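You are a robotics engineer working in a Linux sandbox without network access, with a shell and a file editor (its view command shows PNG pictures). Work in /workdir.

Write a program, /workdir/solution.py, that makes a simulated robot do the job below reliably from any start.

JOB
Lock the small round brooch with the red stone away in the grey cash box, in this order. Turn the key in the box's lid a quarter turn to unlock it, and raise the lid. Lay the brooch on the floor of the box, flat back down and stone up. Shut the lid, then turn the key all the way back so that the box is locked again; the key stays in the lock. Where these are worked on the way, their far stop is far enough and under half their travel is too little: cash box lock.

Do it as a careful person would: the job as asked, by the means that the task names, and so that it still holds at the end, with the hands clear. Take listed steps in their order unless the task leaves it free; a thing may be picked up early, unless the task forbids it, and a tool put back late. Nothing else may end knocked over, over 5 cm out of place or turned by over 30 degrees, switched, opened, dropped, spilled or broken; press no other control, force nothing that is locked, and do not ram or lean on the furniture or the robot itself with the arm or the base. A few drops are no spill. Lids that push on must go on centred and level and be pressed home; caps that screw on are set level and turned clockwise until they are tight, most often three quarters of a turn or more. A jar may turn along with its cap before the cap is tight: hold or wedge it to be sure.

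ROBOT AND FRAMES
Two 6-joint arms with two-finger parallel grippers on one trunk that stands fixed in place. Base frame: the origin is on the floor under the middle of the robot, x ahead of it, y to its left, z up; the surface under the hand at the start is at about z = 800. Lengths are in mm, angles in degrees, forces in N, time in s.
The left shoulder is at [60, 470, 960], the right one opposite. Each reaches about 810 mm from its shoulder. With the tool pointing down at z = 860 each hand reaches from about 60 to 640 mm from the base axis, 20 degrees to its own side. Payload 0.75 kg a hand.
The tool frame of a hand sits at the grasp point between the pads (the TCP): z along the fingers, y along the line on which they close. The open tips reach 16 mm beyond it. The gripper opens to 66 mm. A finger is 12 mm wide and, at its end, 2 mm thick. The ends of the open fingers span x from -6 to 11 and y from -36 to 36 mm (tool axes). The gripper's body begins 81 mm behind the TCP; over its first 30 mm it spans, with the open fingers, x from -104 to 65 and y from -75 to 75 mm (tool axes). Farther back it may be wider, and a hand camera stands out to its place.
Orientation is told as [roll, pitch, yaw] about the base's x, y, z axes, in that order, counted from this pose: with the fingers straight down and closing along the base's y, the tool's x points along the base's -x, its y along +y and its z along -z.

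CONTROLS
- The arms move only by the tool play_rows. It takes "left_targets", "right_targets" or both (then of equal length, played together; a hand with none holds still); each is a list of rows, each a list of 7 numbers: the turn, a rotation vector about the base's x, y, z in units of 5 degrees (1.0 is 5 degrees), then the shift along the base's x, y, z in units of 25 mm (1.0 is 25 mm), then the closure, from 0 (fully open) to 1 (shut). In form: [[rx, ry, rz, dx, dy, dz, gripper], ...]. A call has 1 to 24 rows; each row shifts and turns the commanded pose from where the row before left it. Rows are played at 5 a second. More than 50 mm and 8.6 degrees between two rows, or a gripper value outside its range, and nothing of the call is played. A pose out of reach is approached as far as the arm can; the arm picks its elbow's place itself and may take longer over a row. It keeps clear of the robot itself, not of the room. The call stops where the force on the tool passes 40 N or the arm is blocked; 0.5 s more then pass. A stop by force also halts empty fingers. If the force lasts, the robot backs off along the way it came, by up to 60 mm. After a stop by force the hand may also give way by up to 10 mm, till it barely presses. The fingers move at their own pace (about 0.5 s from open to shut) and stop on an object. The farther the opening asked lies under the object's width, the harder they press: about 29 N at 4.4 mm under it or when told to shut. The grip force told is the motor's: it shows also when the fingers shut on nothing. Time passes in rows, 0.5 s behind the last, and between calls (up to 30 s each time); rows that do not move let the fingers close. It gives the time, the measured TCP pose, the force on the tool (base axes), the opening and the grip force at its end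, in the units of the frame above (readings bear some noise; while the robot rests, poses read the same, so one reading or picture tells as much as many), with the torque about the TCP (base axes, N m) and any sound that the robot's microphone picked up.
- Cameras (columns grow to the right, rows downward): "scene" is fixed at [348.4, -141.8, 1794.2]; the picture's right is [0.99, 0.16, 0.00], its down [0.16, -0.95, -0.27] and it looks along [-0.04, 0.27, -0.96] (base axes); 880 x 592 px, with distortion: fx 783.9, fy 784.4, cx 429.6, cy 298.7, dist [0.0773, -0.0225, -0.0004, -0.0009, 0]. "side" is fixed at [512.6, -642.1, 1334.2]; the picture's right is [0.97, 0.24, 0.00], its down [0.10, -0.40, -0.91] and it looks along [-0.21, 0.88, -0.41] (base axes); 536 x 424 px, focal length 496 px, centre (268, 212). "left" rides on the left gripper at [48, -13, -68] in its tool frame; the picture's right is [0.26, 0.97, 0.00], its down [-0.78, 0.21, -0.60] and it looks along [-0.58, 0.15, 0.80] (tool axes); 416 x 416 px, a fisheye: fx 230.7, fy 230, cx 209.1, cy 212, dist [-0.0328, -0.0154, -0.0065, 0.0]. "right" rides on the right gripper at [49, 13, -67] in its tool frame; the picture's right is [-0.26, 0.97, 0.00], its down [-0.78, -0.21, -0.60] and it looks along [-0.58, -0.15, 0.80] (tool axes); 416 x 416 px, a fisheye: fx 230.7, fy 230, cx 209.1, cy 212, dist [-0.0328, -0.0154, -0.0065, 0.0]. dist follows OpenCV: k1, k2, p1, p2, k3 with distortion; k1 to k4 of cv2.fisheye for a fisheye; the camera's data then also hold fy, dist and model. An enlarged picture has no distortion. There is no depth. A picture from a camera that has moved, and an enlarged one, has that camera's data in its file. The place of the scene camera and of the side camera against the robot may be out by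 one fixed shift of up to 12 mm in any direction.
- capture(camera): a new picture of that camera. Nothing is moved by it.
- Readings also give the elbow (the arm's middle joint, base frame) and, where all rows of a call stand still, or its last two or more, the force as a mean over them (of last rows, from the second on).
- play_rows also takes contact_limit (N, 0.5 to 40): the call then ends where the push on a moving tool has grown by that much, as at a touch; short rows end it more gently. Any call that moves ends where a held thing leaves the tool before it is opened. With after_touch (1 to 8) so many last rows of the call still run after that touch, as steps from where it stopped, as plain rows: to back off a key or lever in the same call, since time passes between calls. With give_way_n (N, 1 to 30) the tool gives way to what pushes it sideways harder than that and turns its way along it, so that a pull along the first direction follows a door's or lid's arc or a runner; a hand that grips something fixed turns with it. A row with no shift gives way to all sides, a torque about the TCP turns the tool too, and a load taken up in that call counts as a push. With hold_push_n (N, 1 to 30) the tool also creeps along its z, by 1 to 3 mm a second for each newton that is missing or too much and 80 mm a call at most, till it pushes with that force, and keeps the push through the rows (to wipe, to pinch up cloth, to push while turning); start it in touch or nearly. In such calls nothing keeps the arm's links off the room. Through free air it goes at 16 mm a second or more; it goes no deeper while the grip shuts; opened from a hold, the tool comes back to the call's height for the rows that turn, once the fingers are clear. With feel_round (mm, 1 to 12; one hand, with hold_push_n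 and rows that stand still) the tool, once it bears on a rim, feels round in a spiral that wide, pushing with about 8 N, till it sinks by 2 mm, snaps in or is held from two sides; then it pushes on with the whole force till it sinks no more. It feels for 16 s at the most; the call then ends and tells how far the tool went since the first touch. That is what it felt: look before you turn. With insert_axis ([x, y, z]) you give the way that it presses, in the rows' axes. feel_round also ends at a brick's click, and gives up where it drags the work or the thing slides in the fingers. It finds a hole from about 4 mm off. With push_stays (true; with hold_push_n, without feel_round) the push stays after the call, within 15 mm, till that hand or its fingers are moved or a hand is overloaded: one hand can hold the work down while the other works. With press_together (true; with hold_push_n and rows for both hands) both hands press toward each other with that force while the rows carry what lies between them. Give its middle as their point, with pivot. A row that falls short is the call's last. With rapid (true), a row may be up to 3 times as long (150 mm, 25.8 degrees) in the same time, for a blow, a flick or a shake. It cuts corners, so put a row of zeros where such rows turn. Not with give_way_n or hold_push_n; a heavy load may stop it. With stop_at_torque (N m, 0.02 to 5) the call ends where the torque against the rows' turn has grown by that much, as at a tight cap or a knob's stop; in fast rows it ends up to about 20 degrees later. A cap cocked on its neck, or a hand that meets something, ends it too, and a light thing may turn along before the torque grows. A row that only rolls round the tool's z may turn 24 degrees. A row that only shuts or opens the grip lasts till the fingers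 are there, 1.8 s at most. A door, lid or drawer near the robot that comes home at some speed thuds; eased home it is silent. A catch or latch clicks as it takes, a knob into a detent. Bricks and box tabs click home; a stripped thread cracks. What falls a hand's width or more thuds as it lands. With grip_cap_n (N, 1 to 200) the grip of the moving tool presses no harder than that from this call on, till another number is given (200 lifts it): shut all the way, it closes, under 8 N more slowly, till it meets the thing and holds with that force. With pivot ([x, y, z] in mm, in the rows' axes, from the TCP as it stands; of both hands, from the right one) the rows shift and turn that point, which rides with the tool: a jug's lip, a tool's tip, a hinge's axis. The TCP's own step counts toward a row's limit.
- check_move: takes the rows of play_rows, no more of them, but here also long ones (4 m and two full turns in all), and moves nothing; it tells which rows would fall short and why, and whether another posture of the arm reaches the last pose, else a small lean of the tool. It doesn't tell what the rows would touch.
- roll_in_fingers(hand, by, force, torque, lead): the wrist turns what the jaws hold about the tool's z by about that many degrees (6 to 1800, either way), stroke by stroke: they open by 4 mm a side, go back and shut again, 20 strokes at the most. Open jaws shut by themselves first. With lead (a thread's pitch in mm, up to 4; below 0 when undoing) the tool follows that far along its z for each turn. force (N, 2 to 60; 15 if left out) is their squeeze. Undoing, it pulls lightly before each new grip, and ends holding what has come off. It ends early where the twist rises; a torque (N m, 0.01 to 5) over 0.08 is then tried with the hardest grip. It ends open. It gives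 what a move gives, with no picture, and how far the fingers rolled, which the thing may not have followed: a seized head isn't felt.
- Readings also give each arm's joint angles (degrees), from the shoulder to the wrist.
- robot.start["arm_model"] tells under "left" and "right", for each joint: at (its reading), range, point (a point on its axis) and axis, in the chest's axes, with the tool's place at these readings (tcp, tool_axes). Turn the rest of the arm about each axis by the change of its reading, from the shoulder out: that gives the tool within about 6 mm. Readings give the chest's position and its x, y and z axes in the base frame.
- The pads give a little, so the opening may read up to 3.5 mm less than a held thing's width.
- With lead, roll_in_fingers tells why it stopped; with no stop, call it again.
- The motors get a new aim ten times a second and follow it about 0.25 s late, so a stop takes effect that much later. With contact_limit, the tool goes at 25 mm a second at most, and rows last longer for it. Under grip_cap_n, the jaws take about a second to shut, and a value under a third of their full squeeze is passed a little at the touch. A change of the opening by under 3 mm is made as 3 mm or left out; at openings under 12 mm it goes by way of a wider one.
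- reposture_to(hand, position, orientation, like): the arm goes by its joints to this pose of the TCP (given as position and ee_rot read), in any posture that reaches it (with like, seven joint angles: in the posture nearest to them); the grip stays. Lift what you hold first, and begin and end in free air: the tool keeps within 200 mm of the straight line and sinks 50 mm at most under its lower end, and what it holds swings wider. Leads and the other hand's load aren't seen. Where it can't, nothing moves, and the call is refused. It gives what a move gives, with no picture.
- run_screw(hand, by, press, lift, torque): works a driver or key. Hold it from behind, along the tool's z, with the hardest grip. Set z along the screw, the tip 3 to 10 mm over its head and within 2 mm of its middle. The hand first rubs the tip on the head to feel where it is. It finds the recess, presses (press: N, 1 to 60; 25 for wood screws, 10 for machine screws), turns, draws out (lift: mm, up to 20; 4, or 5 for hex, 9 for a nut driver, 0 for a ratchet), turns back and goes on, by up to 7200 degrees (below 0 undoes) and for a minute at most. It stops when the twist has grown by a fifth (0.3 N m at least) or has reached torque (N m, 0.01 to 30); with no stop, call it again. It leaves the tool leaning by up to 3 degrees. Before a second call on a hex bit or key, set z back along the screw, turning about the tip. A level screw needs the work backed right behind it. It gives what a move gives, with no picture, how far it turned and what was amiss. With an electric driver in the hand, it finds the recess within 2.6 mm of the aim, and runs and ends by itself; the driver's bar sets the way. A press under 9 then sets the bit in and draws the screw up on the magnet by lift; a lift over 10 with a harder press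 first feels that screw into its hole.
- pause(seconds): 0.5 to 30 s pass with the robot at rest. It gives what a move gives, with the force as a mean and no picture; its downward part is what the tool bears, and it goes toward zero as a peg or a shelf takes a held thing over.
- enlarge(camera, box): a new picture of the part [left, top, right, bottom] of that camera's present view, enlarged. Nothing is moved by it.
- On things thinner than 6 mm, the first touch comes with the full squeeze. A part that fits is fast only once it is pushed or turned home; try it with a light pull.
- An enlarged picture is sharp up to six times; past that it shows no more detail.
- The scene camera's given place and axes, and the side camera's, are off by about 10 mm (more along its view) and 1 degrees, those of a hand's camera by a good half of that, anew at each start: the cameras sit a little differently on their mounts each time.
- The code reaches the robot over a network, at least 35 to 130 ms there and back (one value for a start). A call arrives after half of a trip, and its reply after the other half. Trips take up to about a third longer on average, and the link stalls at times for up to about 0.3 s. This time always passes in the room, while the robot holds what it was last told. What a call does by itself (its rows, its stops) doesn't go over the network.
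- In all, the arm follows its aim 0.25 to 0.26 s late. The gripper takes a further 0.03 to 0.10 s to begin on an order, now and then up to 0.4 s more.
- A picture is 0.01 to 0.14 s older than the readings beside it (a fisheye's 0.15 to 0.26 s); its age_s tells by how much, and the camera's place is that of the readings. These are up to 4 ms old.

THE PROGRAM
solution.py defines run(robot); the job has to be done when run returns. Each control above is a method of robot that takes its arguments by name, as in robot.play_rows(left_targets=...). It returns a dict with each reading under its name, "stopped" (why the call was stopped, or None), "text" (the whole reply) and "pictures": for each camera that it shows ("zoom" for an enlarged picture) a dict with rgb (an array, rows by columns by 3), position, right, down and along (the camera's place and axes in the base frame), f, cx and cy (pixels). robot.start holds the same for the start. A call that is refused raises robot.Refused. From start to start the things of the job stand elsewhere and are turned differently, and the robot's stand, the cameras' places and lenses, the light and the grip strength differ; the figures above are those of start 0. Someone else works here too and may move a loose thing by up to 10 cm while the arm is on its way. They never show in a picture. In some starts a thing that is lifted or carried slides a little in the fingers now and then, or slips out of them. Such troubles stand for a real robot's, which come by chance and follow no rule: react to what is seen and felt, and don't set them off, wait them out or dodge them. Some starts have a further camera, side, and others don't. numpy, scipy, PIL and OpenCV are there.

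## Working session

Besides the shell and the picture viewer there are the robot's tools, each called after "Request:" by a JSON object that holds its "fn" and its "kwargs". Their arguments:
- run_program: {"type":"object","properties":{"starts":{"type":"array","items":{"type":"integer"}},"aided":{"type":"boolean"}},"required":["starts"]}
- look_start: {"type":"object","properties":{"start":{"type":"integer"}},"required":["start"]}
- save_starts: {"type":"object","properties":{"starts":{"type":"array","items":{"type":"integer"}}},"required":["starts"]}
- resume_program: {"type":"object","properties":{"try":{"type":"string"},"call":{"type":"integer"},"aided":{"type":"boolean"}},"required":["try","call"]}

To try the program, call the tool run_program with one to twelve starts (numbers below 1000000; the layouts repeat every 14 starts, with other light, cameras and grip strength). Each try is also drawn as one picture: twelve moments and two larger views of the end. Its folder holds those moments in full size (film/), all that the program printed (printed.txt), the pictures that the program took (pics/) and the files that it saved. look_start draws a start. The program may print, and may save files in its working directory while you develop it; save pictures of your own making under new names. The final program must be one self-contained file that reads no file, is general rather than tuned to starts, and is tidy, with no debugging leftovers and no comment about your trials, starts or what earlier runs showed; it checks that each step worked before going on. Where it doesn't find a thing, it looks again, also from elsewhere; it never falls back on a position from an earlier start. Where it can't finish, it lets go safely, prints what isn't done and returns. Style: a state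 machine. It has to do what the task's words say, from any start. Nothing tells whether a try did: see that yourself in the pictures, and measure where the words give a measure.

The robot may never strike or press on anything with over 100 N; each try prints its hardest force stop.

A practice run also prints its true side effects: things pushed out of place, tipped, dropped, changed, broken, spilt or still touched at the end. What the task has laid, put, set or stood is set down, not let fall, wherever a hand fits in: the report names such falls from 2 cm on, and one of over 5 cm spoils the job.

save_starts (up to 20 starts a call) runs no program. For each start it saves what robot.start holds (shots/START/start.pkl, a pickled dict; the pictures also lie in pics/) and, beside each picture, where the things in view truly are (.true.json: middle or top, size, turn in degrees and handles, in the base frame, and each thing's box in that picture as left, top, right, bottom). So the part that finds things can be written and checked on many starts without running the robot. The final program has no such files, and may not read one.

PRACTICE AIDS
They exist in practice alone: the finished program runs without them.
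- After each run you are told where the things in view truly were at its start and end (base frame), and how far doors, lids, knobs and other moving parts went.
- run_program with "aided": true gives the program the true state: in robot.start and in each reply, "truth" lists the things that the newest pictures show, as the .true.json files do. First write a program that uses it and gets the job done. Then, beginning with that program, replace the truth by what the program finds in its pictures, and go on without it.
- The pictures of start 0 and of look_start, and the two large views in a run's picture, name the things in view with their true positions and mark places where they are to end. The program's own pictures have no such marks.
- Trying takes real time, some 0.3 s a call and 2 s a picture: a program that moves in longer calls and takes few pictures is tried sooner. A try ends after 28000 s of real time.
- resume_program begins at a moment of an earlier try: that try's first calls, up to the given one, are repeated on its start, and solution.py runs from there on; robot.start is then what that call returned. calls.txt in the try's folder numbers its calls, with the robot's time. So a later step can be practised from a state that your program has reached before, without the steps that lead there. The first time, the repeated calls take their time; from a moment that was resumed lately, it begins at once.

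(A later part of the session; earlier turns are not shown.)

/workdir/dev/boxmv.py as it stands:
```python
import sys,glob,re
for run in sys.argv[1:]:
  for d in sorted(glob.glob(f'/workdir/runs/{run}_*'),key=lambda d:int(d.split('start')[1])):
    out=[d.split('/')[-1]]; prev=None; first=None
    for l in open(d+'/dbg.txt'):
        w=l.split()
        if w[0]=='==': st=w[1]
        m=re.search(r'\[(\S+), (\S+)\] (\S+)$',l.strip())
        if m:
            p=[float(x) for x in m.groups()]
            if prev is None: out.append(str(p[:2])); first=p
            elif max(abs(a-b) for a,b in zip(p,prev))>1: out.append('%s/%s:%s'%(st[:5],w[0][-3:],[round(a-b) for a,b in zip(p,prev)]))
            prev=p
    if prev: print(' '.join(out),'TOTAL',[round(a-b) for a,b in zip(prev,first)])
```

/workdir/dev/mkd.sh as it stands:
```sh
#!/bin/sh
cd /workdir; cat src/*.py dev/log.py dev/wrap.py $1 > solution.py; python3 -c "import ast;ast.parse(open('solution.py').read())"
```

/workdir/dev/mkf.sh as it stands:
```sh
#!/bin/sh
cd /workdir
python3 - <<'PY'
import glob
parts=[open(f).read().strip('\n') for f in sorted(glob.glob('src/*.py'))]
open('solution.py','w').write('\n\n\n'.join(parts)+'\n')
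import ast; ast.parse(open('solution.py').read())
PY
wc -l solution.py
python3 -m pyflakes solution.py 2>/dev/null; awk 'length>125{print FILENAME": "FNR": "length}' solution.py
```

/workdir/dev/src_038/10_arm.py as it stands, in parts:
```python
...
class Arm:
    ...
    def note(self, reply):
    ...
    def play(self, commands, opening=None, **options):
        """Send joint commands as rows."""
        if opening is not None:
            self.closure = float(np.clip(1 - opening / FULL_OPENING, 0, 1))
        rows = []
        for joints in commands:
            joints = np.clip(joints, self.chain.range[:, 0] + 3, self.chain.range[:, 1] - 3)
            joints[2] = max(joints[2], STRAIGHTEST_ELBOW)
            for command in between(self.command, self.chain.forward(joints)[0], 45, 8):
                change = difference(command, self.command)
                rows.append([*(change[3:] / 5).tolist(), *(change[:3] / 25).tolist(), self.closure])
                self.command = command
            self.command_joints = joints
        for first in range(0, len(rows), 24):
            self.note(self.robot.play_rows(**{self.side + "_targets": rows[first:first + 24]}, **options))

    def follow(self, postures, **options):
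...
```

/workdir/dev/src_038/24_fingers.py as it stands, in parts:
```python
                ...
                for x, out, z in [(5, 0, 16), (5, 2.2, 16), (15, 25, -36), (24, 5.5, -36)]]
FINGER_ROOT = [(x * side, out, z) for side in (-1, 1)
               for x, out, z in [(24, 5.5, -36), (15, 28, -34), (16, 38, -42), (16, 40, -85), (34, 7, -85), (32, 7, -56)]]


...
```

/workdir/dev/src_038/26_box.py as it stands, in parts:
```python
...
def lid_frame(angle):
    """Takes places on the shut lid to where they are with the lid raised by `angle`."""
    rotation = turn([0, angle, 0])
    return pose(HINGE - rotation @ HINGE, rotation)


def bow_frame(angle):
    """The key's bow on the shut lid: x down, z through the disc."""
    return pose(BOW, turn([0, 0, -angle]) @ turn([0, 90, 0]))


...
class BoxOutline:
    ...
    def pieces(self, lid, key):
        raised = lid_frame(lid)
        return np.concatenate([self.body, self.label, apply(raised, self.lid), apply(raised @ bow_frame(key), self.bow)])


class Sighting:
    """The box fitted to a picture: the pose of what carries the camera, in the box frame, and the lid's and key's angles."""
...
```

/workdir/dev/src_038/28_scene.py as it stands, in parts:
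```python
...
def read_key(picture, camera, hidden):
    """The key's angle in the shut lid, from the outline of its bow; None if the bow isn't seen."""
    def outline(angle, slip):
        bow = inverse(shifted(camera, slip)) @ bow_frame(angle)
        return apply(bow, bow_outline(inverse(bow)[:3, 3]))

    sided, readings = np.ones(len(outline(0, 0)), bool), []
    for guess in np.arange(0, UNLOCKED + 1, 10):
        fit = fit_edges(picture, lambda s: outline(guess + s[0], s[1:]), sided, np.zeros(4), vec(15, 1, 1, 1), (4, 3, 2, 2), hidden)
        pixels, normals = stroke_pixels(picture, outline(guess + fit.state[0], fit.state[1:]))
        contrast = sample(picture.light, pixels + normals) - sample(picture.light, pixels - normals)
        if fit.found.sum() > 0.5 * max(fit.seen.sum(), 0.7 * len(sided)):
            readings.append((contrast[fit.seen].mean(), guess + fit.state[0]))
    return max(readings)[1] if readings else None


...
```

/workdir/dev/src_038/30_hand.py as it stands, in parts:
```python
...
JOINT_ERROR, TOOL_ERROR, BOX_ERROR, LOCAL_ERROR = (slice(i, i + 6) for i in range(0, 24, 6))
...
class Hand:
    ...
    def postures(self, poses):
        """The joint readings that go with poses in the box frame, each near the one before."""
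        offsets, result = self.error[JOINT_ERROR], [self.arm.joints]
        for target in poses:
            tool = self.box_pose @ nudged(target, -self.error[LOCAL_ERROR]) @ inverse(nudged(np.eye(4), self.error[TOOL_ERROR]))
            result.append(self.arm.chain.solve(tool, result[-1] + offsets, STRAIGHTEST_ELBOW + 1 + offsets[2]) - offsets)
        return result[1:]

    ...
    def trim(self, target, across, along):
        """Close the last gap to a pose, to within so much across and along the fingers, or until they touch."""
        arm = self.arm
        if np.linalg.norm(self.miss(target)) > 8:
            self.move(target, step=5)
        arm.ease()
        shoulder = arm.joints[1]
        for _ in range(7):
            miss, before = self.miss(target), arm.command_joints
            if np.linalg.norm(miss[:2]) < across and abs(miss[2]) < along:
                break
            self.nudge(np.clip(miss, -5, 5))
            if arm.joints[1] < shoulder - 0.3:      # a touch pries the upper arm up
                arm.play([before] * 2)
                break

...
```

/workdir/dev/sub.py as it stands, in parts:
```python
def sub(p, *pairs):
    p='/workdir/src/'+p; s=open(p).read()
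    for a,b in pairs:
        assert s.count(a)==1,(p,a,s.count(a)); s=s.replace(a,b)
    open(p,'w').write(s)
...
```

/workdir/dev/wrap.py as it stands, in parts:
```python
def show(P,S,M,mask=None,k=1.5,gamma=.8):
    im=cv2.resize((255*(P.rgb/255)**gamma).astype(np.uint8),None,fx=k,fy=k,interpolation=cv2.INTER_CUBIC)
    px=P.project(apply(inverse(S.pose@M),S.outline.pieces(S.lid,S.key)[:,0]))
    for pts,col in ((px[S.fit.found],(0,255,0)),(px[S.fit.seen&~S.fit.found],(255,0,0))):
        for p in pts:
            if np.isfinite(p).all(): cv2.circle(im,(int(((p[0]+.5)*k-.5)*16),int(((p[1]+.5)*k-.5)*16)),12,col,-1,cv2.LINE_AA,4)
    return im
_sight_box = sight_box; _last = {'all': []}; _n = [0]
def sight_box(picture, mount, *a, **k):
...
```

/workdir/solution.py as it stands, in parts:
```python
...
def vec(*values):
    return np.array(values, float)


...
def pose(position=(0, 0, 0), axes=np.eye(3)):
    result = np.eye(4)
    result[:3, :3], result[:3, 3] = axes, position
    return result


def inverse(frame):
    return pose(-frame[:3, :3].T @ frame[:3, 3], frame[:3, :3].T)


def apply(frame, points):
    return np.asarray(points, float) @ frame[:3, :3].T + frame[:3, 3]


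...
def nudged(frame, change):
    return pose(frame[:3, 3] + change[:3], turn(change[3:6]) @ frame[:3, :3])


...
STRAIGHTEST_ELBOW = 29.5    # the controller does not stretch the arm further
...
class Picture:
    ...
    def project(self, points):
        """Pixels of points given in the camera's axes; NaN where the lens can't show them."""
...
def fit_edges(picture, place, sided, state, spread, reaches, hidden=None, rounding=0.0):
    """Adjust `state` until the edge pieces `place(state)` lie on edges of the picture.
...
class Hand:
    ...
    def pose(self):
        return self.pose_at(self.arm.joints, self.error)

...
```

```bash
cd /workdir && cut -c1-170 runs/038_start68/dbg.txt | grep -v "^  look0" | head -70; echo ------; cut -c1-170 runs/038_start73/dbg.txt | grep -B8 -A14 SETBACK; grep -n -B8 -A3 recove runs/038_start73/trace.txt | head -40
```

```text
== locate 
== survey 1.7
  read_key 3.0
== unlock 9.4
  opening 16.5 -> 17.2 sq 0.1 tips -54.4  -4.6 100.1 lean 11 q 44 47 44 0 77 135
  opening 8.5 -> 8.2 sq 0.1 tips -54.4  -4.6 100.0 lean 11 q 44 47 45 0 76 135
  opening 9.1 -> 8.2 sq 0.1 tips -54.5  -4.6  99.9 lean 11 q 44 47 45 0 77 135
  roll 24 bow   0.3   0.3   8.1 open 8.6 sq 1.1 | 9.8 -0.0 [550.0, 55.0] -90.0
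  roll 24 bow   0.2  -0.6   5.6 open 8.6 sq 0.6 | 37.3 -0.0 [550.0, 55.0] -90.0
  roll 24 bow  -0.9  -0.5   6.2 open 8.6 sq 1.2 | 60.1 -0.0 [550.0, 55.0] -90.0
  roll 24 bow  -1.4   0.3   8.3 open 8.6 sq 1.2 | 81.8 -0.0 [550.0, 55.0] -90.0
  roll 2 bow  -1.1   0.4   8.2 open 8.6 sq 1.8 | 83.3 -0.0 [550.0, 55.0] -90.0
  roll 2 bow  -0.9   0.4   8.2 open 8.6 sq 1.7 | 85.6 -0.0 [550.0, 55.0] -90.0
  roll 2 bow  -0.8   0.4   8.1 open 8.6 sq 2.2 | 87.9 -0.0 [550.0, 55.0] -90.0
  roll 2 bow  -0.8   0.5   8.1 open 8.6 sq 2.1 | 90.0 -0.0 [550.0, 55.0] -90.0
  roll 2 bow  -0.5   0.8   7.5 open 9.0 sq 3.4 | 90.0 -0.0 [550.0, 55.0] -90.0
  roll 2 bow  -0.2   0.7   8.9 open 8.6 sq 20.6 | 90.0 0.3 [550.0, 55.0] -90.0
  opening 50.0 -> 50.3 sq 0.0 tips -57.8  -0.9  98.1 lean 11 q 44 47 45 0 76 22
  read_key 89.5
== raise_lid 38.2
  opening 60.0 -> 60.5 sq 0.1 tips 136.8  99.1 196.5 lean 68 q 16 45 56 68 44 -81
== seek_brooch 79.7
  brooch [-148.   -76.9    0. ] true -148.0 -75.0   6.0
  plan (np.float64(-15.0), 12) clutter 0
== pick_brooch 82.3
  brooch [-149.4  -77.3    0. ] true -148.0 -75.0   6.0
  plan (np.float64(-15.0), 12) clutter 44
  opening 0.0 -> 43.7 sq 16.2 tips -147.7 -78.5   4.4 lean 13 q 59 53 52 -11 65 49
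== lay_brooch 97.9
  opening 56.0 -> 55.4 sq 0.1 tips   4.0  18.9  10.6 lean 16 q 38 57 43 4 64 -21
  brooch [ 3.5 21.7  4. ] true   4.0  22.0  10.0
  plan (np.float64(-45.0), 15) clutter 0
== shut_lid 111.1
  opening 42.0 -> 41.3 sq 0.0 tips 138.1  99.9 191.9 lean 68 q 16 44 57 69 43 -84
== lock 146.7
  opening 16.5 -> 16.4 sq 0.2 tips -56.8  -2.2 103.0 lean 12 q 44 47 45 -1 76 46
  opening 8.5 -> 9.0 sq 0.0 tips -56.5  -2.3 103.1 lean 12 q 44 47 45 -1 76 46
  opening 9.9 -> 9.0 sq 0.1 tips -56.5  -2.3 103.1 lean 12 q 44 47 45 -1 76 46
  roll -24 bow   3.5   1.3  12.9 open 9.8 sq 2.4 | 85.7 -0.0 [550.0, 55.0] -90.0
  roll -24 bow   2.3   1.0  10.8 open 9.8 sq 1.6 | 56.2 -0.0 [550.0, 54.0] -90.0
  roll -24 bow  -0.6   1.6  15.1 open 9.4 sq 1.0 | 31.5 -0.0 [551.0, 54.0] -90.0
  roll -24 bow  -2.3  -0.5  11.4 open 9.8 sq 1.7 | 9.6 -0.0 [551.0, 54.0] -90.0
  roll -2 bow  -2.3  -0.5  11.4 open 9.8 sq 1.5 | 7.7 -0.0 [551.0, 54.0] -90.0
  roll -2 bow  -1.7   0.1  14.3 open 9.4 sq 0.5 | 3.8 -0.0 [551.0, 54.0] -90.0
  roll -2 bow  -1.5  -0.4  12.1 open 9.4 sq 1.0 | 2.2 -0.0 [551.0, 54.0] -90.0
  roll -2 bow  -1.2  -0.4  12.3 open 9.4 sq 1.5 | 0.2 -0.0 [551.0, 54.0] -90.0
  roll -2 bow  -1.1  -0.5  12.3 open 9.8 sq 2.5 | -0.0 -0.0 [551.0, 54.0] -90.0
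  roll -2 bow  -1.1  -0.6  12.3 open 10.5 sq 4.4 | -0.0 -0.0 [551.0, 54.0] -90.0
  opening 50.0 -> 50.3 sq 0.1 tips -53.9  -4.2 104.2 lean 11 q 44 47 45 -1 77 158
  read_key 2.4
== finish 174.9
------
  look016 ok  176 0.94 at 105.2 -160.7 220.5 innov   0.7  -1.1  -0.6 lid 100.0  | 90.0 100.0 [500.0, -38.0] -90.0
  opening 42.0 -> 42.0 sq 0.0 tips 142.0 -100.9 195.4 lean 68 q 18 35 73 77 37 -92
  look017 ok  245 0.93 at -26.3 -21.8 169.5 innov   2.4  -0.9  -0.9 lid 37.0 hook -61.8 -25.6  53.9 | 90.0 36.8 [500.0, -38.0] -90.0
  look018 ok  290 0.91 at -48.5 -19.8 185.1 innov   0.2   0.0  -0.9 lid 34.6 hook -88.6 -23.5  60.5 | 90.0 34.4 [500.0, -38.0] -90.0
  look019 ok  304 0.95 at -135.3 -20.2 119.0 innov  -1.5   1.5   0.8 lid -0.2  | 90.0 -0.0 [500.0, -38.0] -90.0
== lock 154.7
  look020 ok  262 0.98 at -57.6  -6.6 148.8 innov   0.7  -0.2  -0.0 lid 0.0  | 90.0 -0.0 [500.0, -38.0] -90.0
  look021 ok  256 0.98 at -55.1   0.2 119.3 innov   0.2   0.8   0.4 lid -0.0  | 90.0 -0.0 [500.0, -38.0] -90.0
  SETBACK the fingers are not centred on the key
== recover 167.5
== survey 169.6
  look022 ok  333 0.97 at -76.1 -22.4 194.5 innov   0.2  -0.0  -0.0 lid 0.0  | 90.0 -0.0 [500.0, -38.0] -90.0
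  read_key 93.6
== lock 171.4
  look023 ok  280 0.99 at -58.8  -7.4 150.7 innov   0.1  -0.3  -0.0 lid 0.0  | 90.0 -0.0 [500.0, -38.0] -90.0
  look024 ok  269 0.98 at -55.5  -0.5 111.3 innov  -0.1   0.5   0.5 lid -0.0  | 90.0 -0.0 [500.0, -38.0] -90.0
  opening 15.4 -> 15.1 sq 0.0 tips -57.2   0.7  99.5 lean 6 q 48 46 47 1 81 49
  opening 7.4 -> 8.4 sq 0.1 tips -58.0   1.3  99.6 lean 6 q 48 46 46 1 81 49
  opening 9.3 -> 8.4 sq 0.0 tips -58.0   1.3  99.6 lean 6 q 48 46 46 1 81 49
  roll -24 bow   1.0  -0.8   9.5 open 8.6 sq 1.1 | 85.6 -0.0 [500.0, -38.0] -90.0
  roll -24 bow   0.7  -0.6   9.6 open 8.6 sq 1.4 | 61.9 -0.0 [500.0, -38.0] -90.0
  roll -24 bow   0.5  -0.4   9.9 open 8.6 sq 1.2 | 36.6 -0.0 [500.0, -38.0] -90.0
  roll -24 bow   0.6   0.1  10.1 open 8.9 sq 1.5 | 11.8 -0.0 [500.0, -38.0] -90.0
70-160.8 lock n2 lead  -0.1  -1.5   0.7  -0.2  -0.8 q3 47 tips -55.2   0.5 102.9 F -18 -20 -5
71-161.8 lock n2 lead  -0.1  -1.5   0.0  -0.2  -0.1 q3 48 tips -54.9   0.7  96.5 F 5 5 2
72-162.7 lock n2 lead  -0.1  -1.5  -0.5  -0.4   0.1 q3 48 tips -55.7  -0.2  96.3 F -10 -11 -4
73-163.7 lock n2 lead  -0.1  -1.4  -0.1  -0.1  -0.2 q3 47 tips -53.5   0.0 101.7 F -15 -16 -6
74-164.6 lock n2 lead  -0.1  -1.5   0.3  -0.1  -0.5 q3 47 tips -54.3   0.9 101.9 F -3 -3 -1
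75-165.6 lock n2 lead  -0.1  -1.4   0.6  -0.1  -0.5 q3 47 tips -53.8   1.4 101.5 F 8 11 5
76-166.5 lock n2 lead  -0.1  -1.6  -0.0  -0.1   0.0 q3 48 tips -54.9   0.1  94.9 F 12 14 5
77-167.5 lock n2 lead  -0.1  -1.6  -0.8  -0.1   0.4 q3 48 tips -56.0  -1.1  95.1 F -8 -9 -5
78:169.6 recove n8 lead  -0.0  -3.6   0.9  -0.1  -0.6 q3 51 tips -58.2  -2.8 126.4 F 15 15 -1
79-171.4 survey n6 lead  -0.0  -2.8   0.1  -0.0  -0.2 q3 78 tips -71.7 -17.2 180.1 F 17 17 2
80-173.4 lock n5 lead  -0.2  -0.1  -1.2  -0.1   0.4 q3 52 tips -57.1  -5.2 134.9 F -20 -20 -6
81-175.5 lock n6 lead  -0.0  -0.4  -0.0   0.0   0.1 q3 47 tips -54.3   0.3  95.0 F 2 1 5
```

```bash
cd /workdir && cat dev/sub.py && python3 - <<'E'
exec(open('dev/sub.py').read())
sub('10_arm.py',("""        for first in range(0, len(rows), 24):
            self.note(self.robot.play_rows(**{self.side + "_targets": rows[first:first + 24]}, **options))
""","""        for end in range(len(rows), 0, -24)[::-1]:      # the last call is the long one, for a smooth arrival
            self.note(self.robot.play_rows(**{self.side + "_targets": rows[:end][-24:]}, **options))
"""))
sub('30_hand.py',("""        for _ in range(7):
            miss, before = self.miss(target), arm.command_joints
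            if np.linalg.norm(miss[:2]) < across and abs(miss[2]) < along:
""","""        for lenience in (1, 1, 1, 1.2, 1.4, 1.6, 1.8, 2):
            miss, before = self.miss(target), arm.command_joints
            if max(np.linalg.norm(miss[:2]) / across, abs(miss[2]) / along) < lenience:
"""),
("""        offsets, result = self.error[JOINT_ERROR], [self.arm.joints]
        for target in poses:
            tool = self.box_pose @ nudged(target, -self.error[LOCAL_ERROR]) @ inverse(nudged(np.eye(4), self.error[TOOL_ERROR]))
""","""        offsets, result = self.error[JOINT_ERROR], [self.arm.joints]
        on_wrist = nudged(np.eye(4), self.error[TOOL_ERROR])
        for target in poses:
            tool = self.box_pose @ nudged(target, -self.error[LOCAL_ERROR]) @ inverse(on_wrist)
"""))
sub('28_scene.py',("""        fit = fit_edges(picture, lambda s: outline(guess + s[0], s[1:]), sided, np.zeros(4), vec(15, 1, 1, 1), (4, 3, 2, 2), hidden)
""","""        fit = fit_edges(picture, lambda s: outline(guess + s[0], s[1:]), sided, np.zeros(4), vec(15, 1, 1, 1),
                        (4, 3, 2, 2), hidden)
"""))
E
dev/mkf.sh; awk 'length>120{print FNR": "length": "$0}' solution.py; dev/mkd.sh
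```

```text
def sub(p, *pairs):
    p='/workdir/src/'+p; s=open(p).read()
    for a,b in pairs:
        assert s.count(a)==1,(p,a,s.count(a)); s=s.replace(a,b)
    open(p,'w').write(s)
def cut(p,a,b):
    s=open('/workdir/src/'+p).read(); i=s.index(a); return s[i:s.index(b,i)]
1269 solution.py
370: 122:                for x, out, z in [(24, 5.5, -36), (15, 28, -34), (16, 38, -42), (16, 40, -85), (34, 7, -85), (32, 7, -56)]]
485: 125:         self.part = np.repeat(["body", "label", "lid", "bow"], [len(p) for p in (self.body, self.label, self.lid, self.bow)])
490: 121:         return np.concatenate([self.body, self.label, apply(raised, self.lid), apply(raised @ bow_frame(key), self.bow)])
494: 125:     """The box fitted to a picture: the pose of what carries the camera, in the box frame, and the lid's and key's angles."""
517: 125:     return max((Sighting(picture, mount, expected, spread, start, 18 if i else 7, hidden) for i, start in enumerate(starts)),
531: 121:     total, count = (cv2.filter2D(layer.astype(np.float32), -1, kernel.astype(np.float32), borderType=cv2.BORDER_CONSTANT)
660: 121:             result.append(self.arm.chain.solve(tool, result[-1] + offsets, STRAIGHTEST_ELBOW + 1 + offsets[2]) - offsets)
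```

Request:
{"fn": "run_program", "kwargs": {"starts": [94,73,68,10], "aided": true}}

```text
start 94: the program ran to its end; ended at 190 s after 112 calls; force stops 0; side effects: none; picture: runs/039_start94/film.png
truly, at the start (base frame, mm): cash box lock middle [491.0, 20.0, 877.0], turned to 0.0 degrees (shut 0.0, open 90.0); cash box lid middle [544.0, 20.0, 878.0], turned to -0.0 degrees (shut 0.0, open 100.0); brooch middle [331.0, -62.0, 806.0], turned 84.0 degrees; cash box key middle [491.0, 20.0, 901.0], turned 90.0 degrees; stuffed envelope middle [446.0, -250.0, 812.0], turned -90.0 degrees; moisture meter switch middle [446.0, 293.0, 833.0], slid to 0.0 (shut 0.0, open 22.0); stuffed envelope middle [446.0, -250.0, 804.0], turned -90.0 degrees; moisture meter middle [465.0, 252.0, 812.0], turned -70.0 degrees; cash box middle [546.0, 20.0, 830.0], turned -90.0 degrees
truly, at the end (base frame, mm): cash box lock middle [492.0, 21.0, 877.0], turned to -0.0 degrees (shut 0.0, open 90.0); cash box lid middle [545.0, 20.0, 878.0], turned to -0.0 degrees (shut 0.0, open 100.0); brooch middle [546.0, 43.0, 810.0], turned 47.0 degrees; moisture meter switch middle [446.0, 293.0, 833.0], slid to 0.0 (shut 0.0, open 22.0); moisture meter middle [465.0, 252.0, 812.0], turned -70.0 degrees; stuffed envelope middle [446.0, -250.0, 812.0], turned -90.0 degrees; stuffed envelope middle [446.0, -250.0, 804.0], turned -90.0 degrees; stored box middle [726.0, 400.0, 950.0], turned 90.0 degrees; cash box key middle [492.0, 21.0, 901.0], turned 90.0 degrees; stored box middle [726.0, 400.0, 850.0], turned -90.0 degrees; duster middle [697.0, -398.0, 801.0], its own corners [[792.0, -485.0, 801.0], [785.0, -308.0, 801.0], [608.0, -313.0, 801.0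], [614.0, -490.0, 801.0]], 100% lying open
truly, parts that move: cash box lock turns from 0 (shut) to 90 (open) degrees: 0 at the start, 0 to 90 on the way, -0 at the end; cash box lid turns from 0 (shut) to 100 (open) degrees: -0 at the start, -0 to 100 on the way, -0 at the end; moisture meter switch slides from 0 (shut) to 22 (open) mm: 0 at the start, 0 to 0 on the way, 0 at the end
The brooch is locked away in the cash box.

start 73: the program ran to its end; ended at 173 s after 105 calls; force stops 0; side effects: none; picture: runs/039_start73/film.png
truly, at the start (base frame, mm): cash box lock middle [445.0, -38.0, 877.0], turned to -0.0 degrees (shut 0.0, open 90.0); cash box lid middle [498.0, -38.0, 878.0], turned to -0.0 degrees (shut 0.0, open 100.0); brooch middle [300.0, -54.0, 806.0], turned 72.0 degrees; cash box key middle [445.0, -38.0, 901.0], turned 90.0 degrees; moisture meter switch middle [400.0, 235.0, 833.0], slid to 0.0 (shut 0.0, open 22.0); stuffed envelope middle [400.0, -308.0, 812.0], turned -90.0 degrees; stuffed envelope middle [400.0, -308.0, 804.0], turned -90.0 degrees; moisture meter middle [419.0, 194.0, 812.0], turned -70.0 degrees; cash box middle [500.0, -38.0, 830.0], turned -90.0 degrees
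truly, at the end (base frame, mm): cash box lock middle [445.0, -38.0, 877.0], turned to -0.0 degrees (shut 0.0, open 90.0); cash box lid middle [498.0, -38.0, 878.0], turned to -0.0 degrees (shut 0.0, open 100.0); brooch middle [500.0, -56.0, 810.0], turned 131.0 degrees; stuffed envelope middle [400.0, -308.0, 812.0], turned -90.0 degrees; stuffed envelope middle [400.0, -308.0, 804.0], turned -90.0 degrees; moisture meter switch middle [400.0, 235.0, 833.0], slid to 0.0 (shut 0.0, open 22.0); moisture meter middle [419.0, 194.0, 812.0], turned -70.0 degrees; stored box middle [680.0, 342.0, 950.0], turned 90.0 degrees; stored box middle [680.0, 342.0, 850.0], turned -90.0 degrees; cash box key middle [445.0, -38.0, 901.0], turned 90.0 degrees; duster middle [697.0, -398.0, 801.0], its own corners [[792.0, -485.0, 801.0], [785.0, -308.0, 801.0], [608.0, -313.0, 801.0], [615.0, -490.0, 801.0]], 100% lying open
truly, parts that move: cash box lock turns from 0 (shut) to 90 (open) degrees: -0 at the start, -0 to 90 on the way, -0 at the end; cash box lid turns from 0 (shut) to 100 (open) degrees: -0 at the start, -0 to 100 on the way, -0 at the end; moisture meter switch slides from 0 (shut) to 22 (open) mm: 0 at the start, 0 to 0 on the way, 0 at the end
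The brooch is locked away in the cash box.

start 68: the program ran to its end; ended at 178 s after 106 calls; force stops 0; side effects: none; picture: runs/039_start68/film.png
truly, at the start (base frame, mm): cash box lock middle [495.0, 55.0, 877.0], turned to -0.0 degrees (shut 0.0, open 90.0); cash box lid middle [548.0, 55.0, 878.0], turned to -0.0 degrees (shut 0.0, open 100.0); brooch middle [402.0, -19.0, 806.0], turned 148.0 degrees; cash box key middle [495.0, 55.0, 901.0], turned 90.0 degrees; stuffed envelope middle [450.0, -215.0, 812.0], turned -90.0 degrees; moisture meter switch middle [450.0, 328.0, 833.0], slid to 0.0 (shut 0.0, open 22.0); stuffed envelope middle [450.0, -215.0, 804.0], turned -90.0 degrees; moisture meter middle [469.0, 287.0, 812.0], turned -70.0 degrees; cash box middle [550.0, 55.0, 830.0], turned -90.0 degrees
truly, at the end (base frame, mm): cash box lock middle [495.0, 56.0, 877.0], turned to -0.0 degrees (shut 0.0, open 90.0); cash box lid middle [548.0, 56.0, 878.0], turned to -0.0 degrees (shut 0.0, open 100.0); brooch middle [553.0, 76.0, 810.0], turned 105.0 degrees; moisture meter switch middle [450.0, 328.0, 833.0], slid to 0.0 (shut 0.0, open 22.0); moisture meter middle [469.0, 287.0, 812.0], turned -70.0 degrees; stuffed envelope middle [450.0, -215.0, 812.0], turned -90.0 degrees; stuffed envelope middle [450.0, -215.0, 804.0], turned -90.0 degrees; stored box middle [730.0, 435.0, 950.0], turned 90.0 degrees; cash box key middle [495.0, 56.0, 901.0], turned 90.0 degrees; stored box middle [730.0, 435.0, 850.0], turned -90.0 degrees
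truly, parts that move: cash box lock turns from 0 (shut) to 90 (open) degrees: -0 at the start, -0 to 90 on the way, -0 at the end; cash box lid turns from 0 (shut) to 100 (open) degrees: -0 at the start, -0 to 100 on the way, -0 at the end; moisture meter switch slides from 0 (shut) to 22 (open) mm: 0 at the start, 0 to 0 on the way, 0 at the end
The brooch is locked away in the cash box.

start 10: the program ran to its end; ended at 193 s after 112 calls; force stops 0; side effects: none; picture: runs/039_start10/film.png
truly, at the start (base frame, mm): cash box lock middle [491.0, 20.0, 877.0], turned to 0.0 degrees (shut 0.0, open 90.0); cash box lid middle [544.0, 20.0, 878.0], turned to -0.0 degrees (shut 0.0, open 100.0); brooch middle [331.0, -62.0, 806.0], turned 84.0 degrees; cash box key middle [491.0, 20.0, 901.0], turned 90.0 degrees; moisture meter switch middle [446.0, 293.0, 833.0], slid to 0.0 (shut 0.0, open 22.0); stuffed envelope middle [446.0, -250.0, 812.0], turned -90.0 degrees; stuffed envelope middle [446.0, -250.0, 804.0], turned -90.0 degrees; moisture meter middle [465.0, 252.0, 812.0], turned -70.0 degrees; cash box middle [546.0, 20.0, 830.0], turned -90.0 degrees
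truly, at the end (base frame, mm): cash box lock middle [491.0, 21.0, 877.0], turned to -0.0 degrees (shut 0.0, open 90.0); cash box lid middle [544.0, 20.0, 878.0], turned to -0.0 degrees (shut 0.0, open 100.0); brooch middle [547.0, 44.0, 810.0], turned 40.0 degrees; moisture meter switch middle [446.0, 293.0, 833.0], slid to 0.0 (shut 0.0, open 22.0); moisture meter middle [465.0, 252.0, 812.0], turned -70.0 degrees; stuffed envelope middle [446.0, -250.0, 812.0], turned -90.0 degrees; stuffed envelope middle [446.0, -250.0, 804.0], turned -90.0 degrees; stored box middle [726.0, 400.0, 950.0], turned 90.0 degrees; cash box key middle [491.0, 21.0, 901.0], turned 90.0 degrees; stored box middle [726.0, 400.0, 850.0], turned -90.0 degrees; duster middle [697.0, -398.0, 801.0], its own corners [[792.0, -485.0, 801.0], [785.0, -308.0, 801.0], [608.0, -313.0, 801.0], [615.0, -490.0, 801.0]], 100% lying open
truly, parts that move: cash box lock turns from 0 (shut) to 90 (open) degrees: 0 at the start, 0 to 90 on the way, -0 at the end; cash box lid turns from 0 (shut) to 100 (open) degrees: -0 at the start, -0 to 100 on the way, -0 at the end; moisture meter switch slides from 0 (shut) to 22 (open) mm: 0 at the start, 0 to 0 on the way, 0 at the end
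The brooch is locked away in the cash box.
```

```bash
cd /workdir && grep -n "!!\|SETBACK" runs/039_start*/dbg.txt; python3 dev/boxmv.py 039; grep hook runs/039_start*/dbg.txt | cut -c1-200 | awk '{print $1,$2,$14,$15,$16,$17,$18,$19,$20,$21,$22,$23,$24}'
```

```text
runs/039_start68/dbg.txt:67:  !! 164.7 ['stopped in row 1 (left hand): the held thing left the tool; the commanded p', 'None'] F  -1.3   0.1   0.8
039_start10 [546.0, 20.0] TOTAL [0, 0, 0]
039_start68 [550.0, 55.0] TOTAL [0, 1, 0]
039_start73 [500.0, -38.0] TOTAL [0, 0, 0]
039_start94 [546.0, 20.0] TOTAL [1, 0, 0]
runs/039_start10/dbg.txt: look007 lid 35.4 hook -86.3 21.9 59.1 | 90.0 35.2 [546.0, 20.0]
runs/039_start10/dbg.txt: look008 lid 36.1 hook -66.8 23.3 53.5 | 90.0 36.0 [546.0, 20.0]
runs/039_start10/dbg.txt: look016 lid 37.5 hook -62.9 20.4 54.1 | 90.0 37.1 [546.0, 20.0]
runs/039_start10/dbg.txt: look017 lid 35.6 hook -86.5 21.9 59.3 | 90.0 35.4 [546.0, 20.0]
runs/039_start68/dbg.txt: look007 lid 35.7 hook -84.0 22.2 58.8 | 90.0 35.2 [550.0, 55.0]
runs/039_start68/dbg.txt: look008 lid 36.4 hook -71.4 19.0 56.1 | 90.0 35.9 [550.0, 55.0]
runs/039_start68/dbg.txt: look015 lid 37.3 hook -62.5 24.7 54.2 | 90.0 36.9 [550.0, 55.0]
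runs/039_start68/dbg.txt: look016 lid 35.3 hook -85.6 22.1 59.1 | 90.0 34.8 [550.0, 55.0]
runs/039_start73/dbg.txt: look007 lid 35.0 hook -86.1 -23.2 59.9 | 90.0 35.0 [500.0, -38.0]
runs/039_start73/dbg.txt: look008 lid 36.2 hook -68.9 -20.5 55.8 | 90.0 36.3 [500.0, -38.0]
runs/039_start73/dbg.txt: look015 lid 37.0 hook -61.3 -23.4 53.7 | 90.0 36.9 [500.0, -38.0]
runs/039_start73/dbg.txt: look016 lid 35.3 hook -86.6 -23.3 60.0 | 90.0 35.3 [500.0, -38.0]
runs/039_start94/dbg.txt: look007 lid 35.3 hook -87.7 22.0 60.0 | 90.0 35.1 [546.0, 20.0]
runs/039_start94/dbg.txt: look008 lid 35.9 hook -70.3 21.4 54.7 | 90.0 35.6 [547.0, 20.0]
runs/039_start94/dbg.txt: look015 lid 38.3 hook -63.5 24.9 55.3 | 90.0 37.9 [547.0, 20.0]
runs/039_start94/dbg.txt: look016 lid 36.1 hook -86.2 22.5 59.4 | 90.0 35.9 [547.0, 20.0]
```

View /workdir/runs/039_start94/film.png

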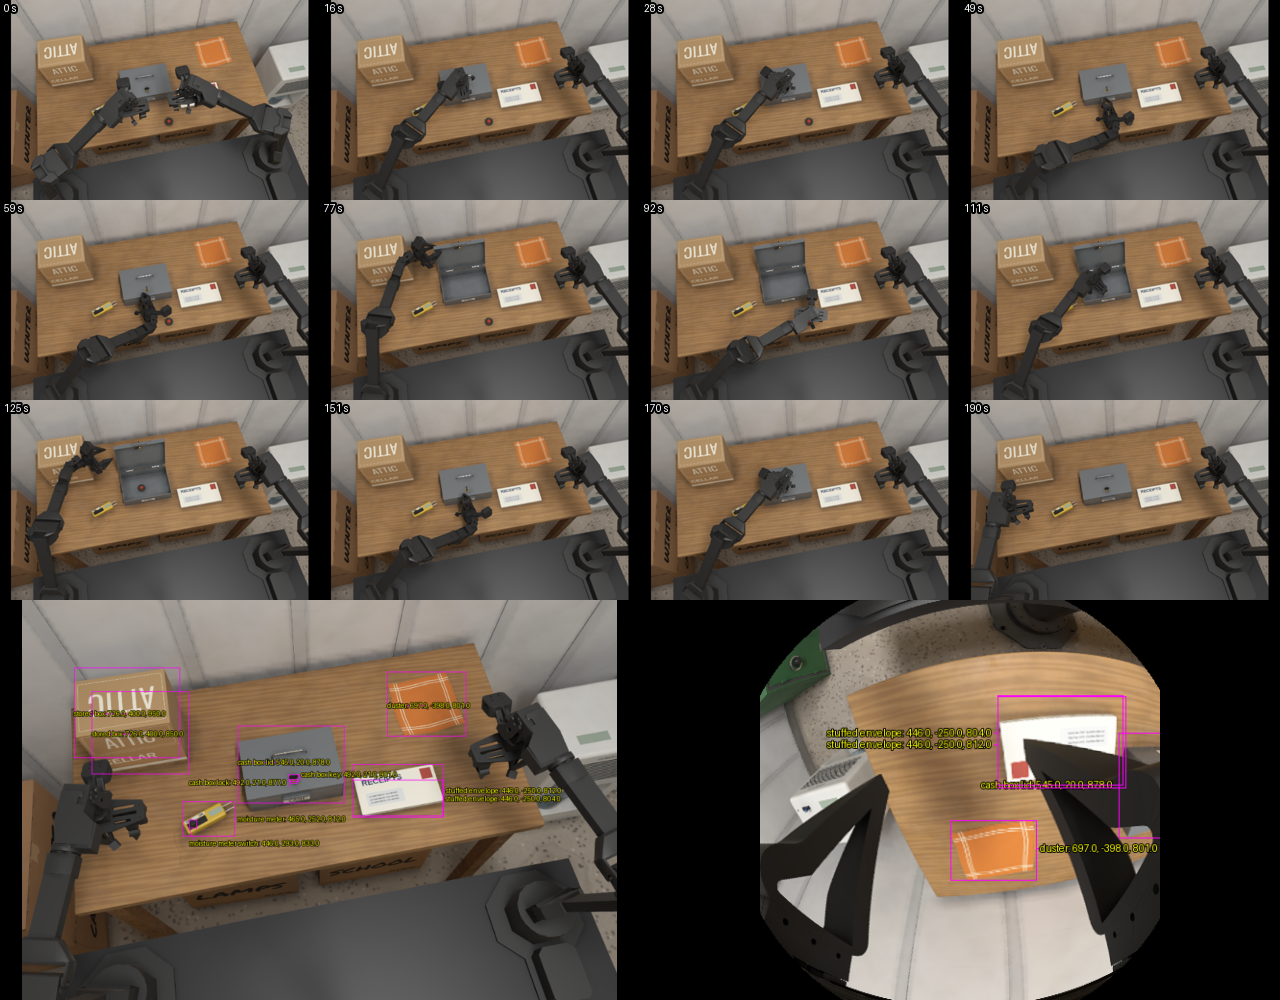

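```bash
cd /workdir && python3 - <<'E'
exec(open('dev/sub.py').read())
sub('24_fingers.py',("""FINGER_ROOT = [(x * side, out, z) for side in (-1, 1)
               for x, out, z in [(24, 5.5, -36), (15, 28, -34), (16, 38, -42), (16, 40, -85), (34, 7, -85), (32, 7, -56)]]
""","""FINGER_ROOT = [(x * side, out, z) for side in (-1, 1) for x, out, z in
               [(24, 5.5, -36), (15, 28, -34), (16, 38, -42), (16, 40, -85), (34, 7, -85), (32, 7, -56)]]
"""))
sub('26_box.py',("""        self.part = np.repeat(["body", "label", "lid", "bow"], [len(p) for p in (self.body, self.label, self.lid, self.bow)])
        self.sided = np.isin(self.part, ["label", "bow"])
""","""        counts = [len(part) for part in (self.body, self.label, self.lid, self.bow)]
        self.sided = np.repeat([False, True, False, True], counts)
"""),
('''    """The box fitted to a picture: the pose of what carries the camera, in the box frame, and the lid's and key's angles."""''',
 '''    """The box fitted to a picture: the pose of the camera's carrier (box frame) and the angles of lid and key."""'''),
("""    return max((Sighting(picture, mount, expected, spread, start, 18 if i else 7, hidden) for i, start in enumerate(starts)),
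               key=lambda sighting: sighting.merit)
""","""    fits = [Sighting(picture, mount, expected, spread, start, 18 if i else 7, hidden) for i, start in enumerate(starts)]
    return max(fits, key=lambda sighting: sighting.merit)
"""))
sub('28_scene.py',("""    total, count = (cv2.filter2D(layer.astype(np.float32), -1, kernel.astype(np.float32), borderType=cv2.BORDER_CONSTANT)
""","""    total, count = (cv2.filter2D(np.float32(layer), -1, np.float32(kernel), borderType=cv2.BORDER_CONSTANT)
"""))
sub('30_hand.py',("""        on_wrist = nudged(np.eye(4), self.error[TOOL_ERROR])
""","""        on_wrist, elbow = nudged(np.eye(4), self.error[TOOL_ERROR]), STRAIGHTEST_ELBOW + 1 + offsets[2]
"""),("result[-1] + offsets, STRAIGHTEST_ELBOW + 1 + offsets[2]) - offsets)","result[-1] + offsets, elbow) - offsets)"))
E
grep -n "\.part\b\|\.outline\|\.reply\b\|\.key\b" src/2*.py src/1*.py src/3*.py; dev/mkf.sh; awk 'length>120{print FNR": "length": "$0}' solution.py; python3 -c "
import numpy as np; print(np.float32(np.ones((3,3),bool)).dtype, np.float32(np.ones((3,3),bool)).shape)"
```

```text
src/26_box.py:100:        self.pose, self.lid, self.key = nudged(carrier, state), lid + state[6], key + state[7]
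src/26_box.py:101:        self.fit, self.outline = fit, outline
src/10_arm.py:72:        self.reply = reply
1269 solution.py
490: 121:         return np.concatenate([self.body, self.label, apply(raised, self.lid), apply(raised @ bow_frame(key), self.bow)])
float32 (3, 3)
```

```bash
cd /workdir && grep -n "seen\.pose\|seen\.key\|other\.\|\.fit\b" src/*.py | cut -c1-160; python3 - <<'E'
exec(open('dev/sub.py').read())
sub('10_arm.py',("        self.reply = reply\n",""))
sub('26_box.py',("""        self.pose, self.lid, self.key = nudged(carrier, state), lid + state[6], key + state[7]
        self.fit, self.outline = fit, outline
""","""        self.fit, self.pose, self.lid = fit, nudged(carrier, state), lid + state[6]
"""),
("(box frame) and the angles of lid and key.","in the box frame, and the lid's angle."),
("""        raised = lid_frame(lid)
        return np.concatenate([self.body, self.label, apply(raised, self.lid), apply(raised @ bow_frame(key), self.bow)])
""","""        on_lid = np.concatenate([self.lid, apply(bow_frame(key), self.bow)])
        return np.concatenate([self.body, self.label, apply(lid_frame(lid), on_lid)])
"""))
s=open('dev/wrap.py').read()
s=s.replace("_sight_box = sight_box;","""_sinit = Sighting.__init__
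def sinit(self, picture, mount, expected, *a):
    _sinit(self, picture, mount, expected, *a); self.key = expected[2] + self.fit.state[7]; self.mount = mount
Sighting.__init__ = sinit
_fe = fit_edges
def fit_edges(picture, place, *a, **k):
    r = _fe(picture, place, *a, **k); _places[id(r.seen)] = (place, r.seen); return r
_places = {}
_sight_box = sight_box;""")
s=s.replace("px=P.project(apply(inverse(S.pose@M),S.outline.pieces(S.lid,S.key)[:,0]))","px=P.project(_places[id(S.fit.seen)][0](S.fit.state)[:,0]); _places.clear()")
open('dev/wrap.py','w').write(s)
E
dev/mkf.sh; cp -r src dev/src_040; cp solution.py dev/solution_040.py; md5sum solution.py
```

```text
src/00_head.py:51:    """The shift and the turn (six numbers, outer axes) that lead from one pose to another."""
src/26_box.py:101:        self.fit, self.outline = fit, outline
src/28_scene.py:44:        if seen.share > 0.7 and seen.fit.found.mean() > 0.4 and seen.merit > merit:
src/28_scene.py:45:            x, y, _, _, _, yaw = difference(guess @ inverse(seen.pose), np.eye(4))
src/30_hand.py:130:                if seen is None or other.share > seen.share + 0.08 * (lid != lids[0]):
src/30_hand.py:132:        if seen.share < 0.68 or seen.fit.found.sum() < 50:
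src/30_hand.py:134:        noise = np.linalg.inv(seen.fit.certainty + np.diag(np.r_[np.full(6, 1e-3), spread[6:] ** -2]))[:6, :6]
src/30_hand.py:136:        self.error += gain @ seen.fit.state[:6]
1267 solution.py
9ebc6d91884ca45f253366978f732270  solution.py
```

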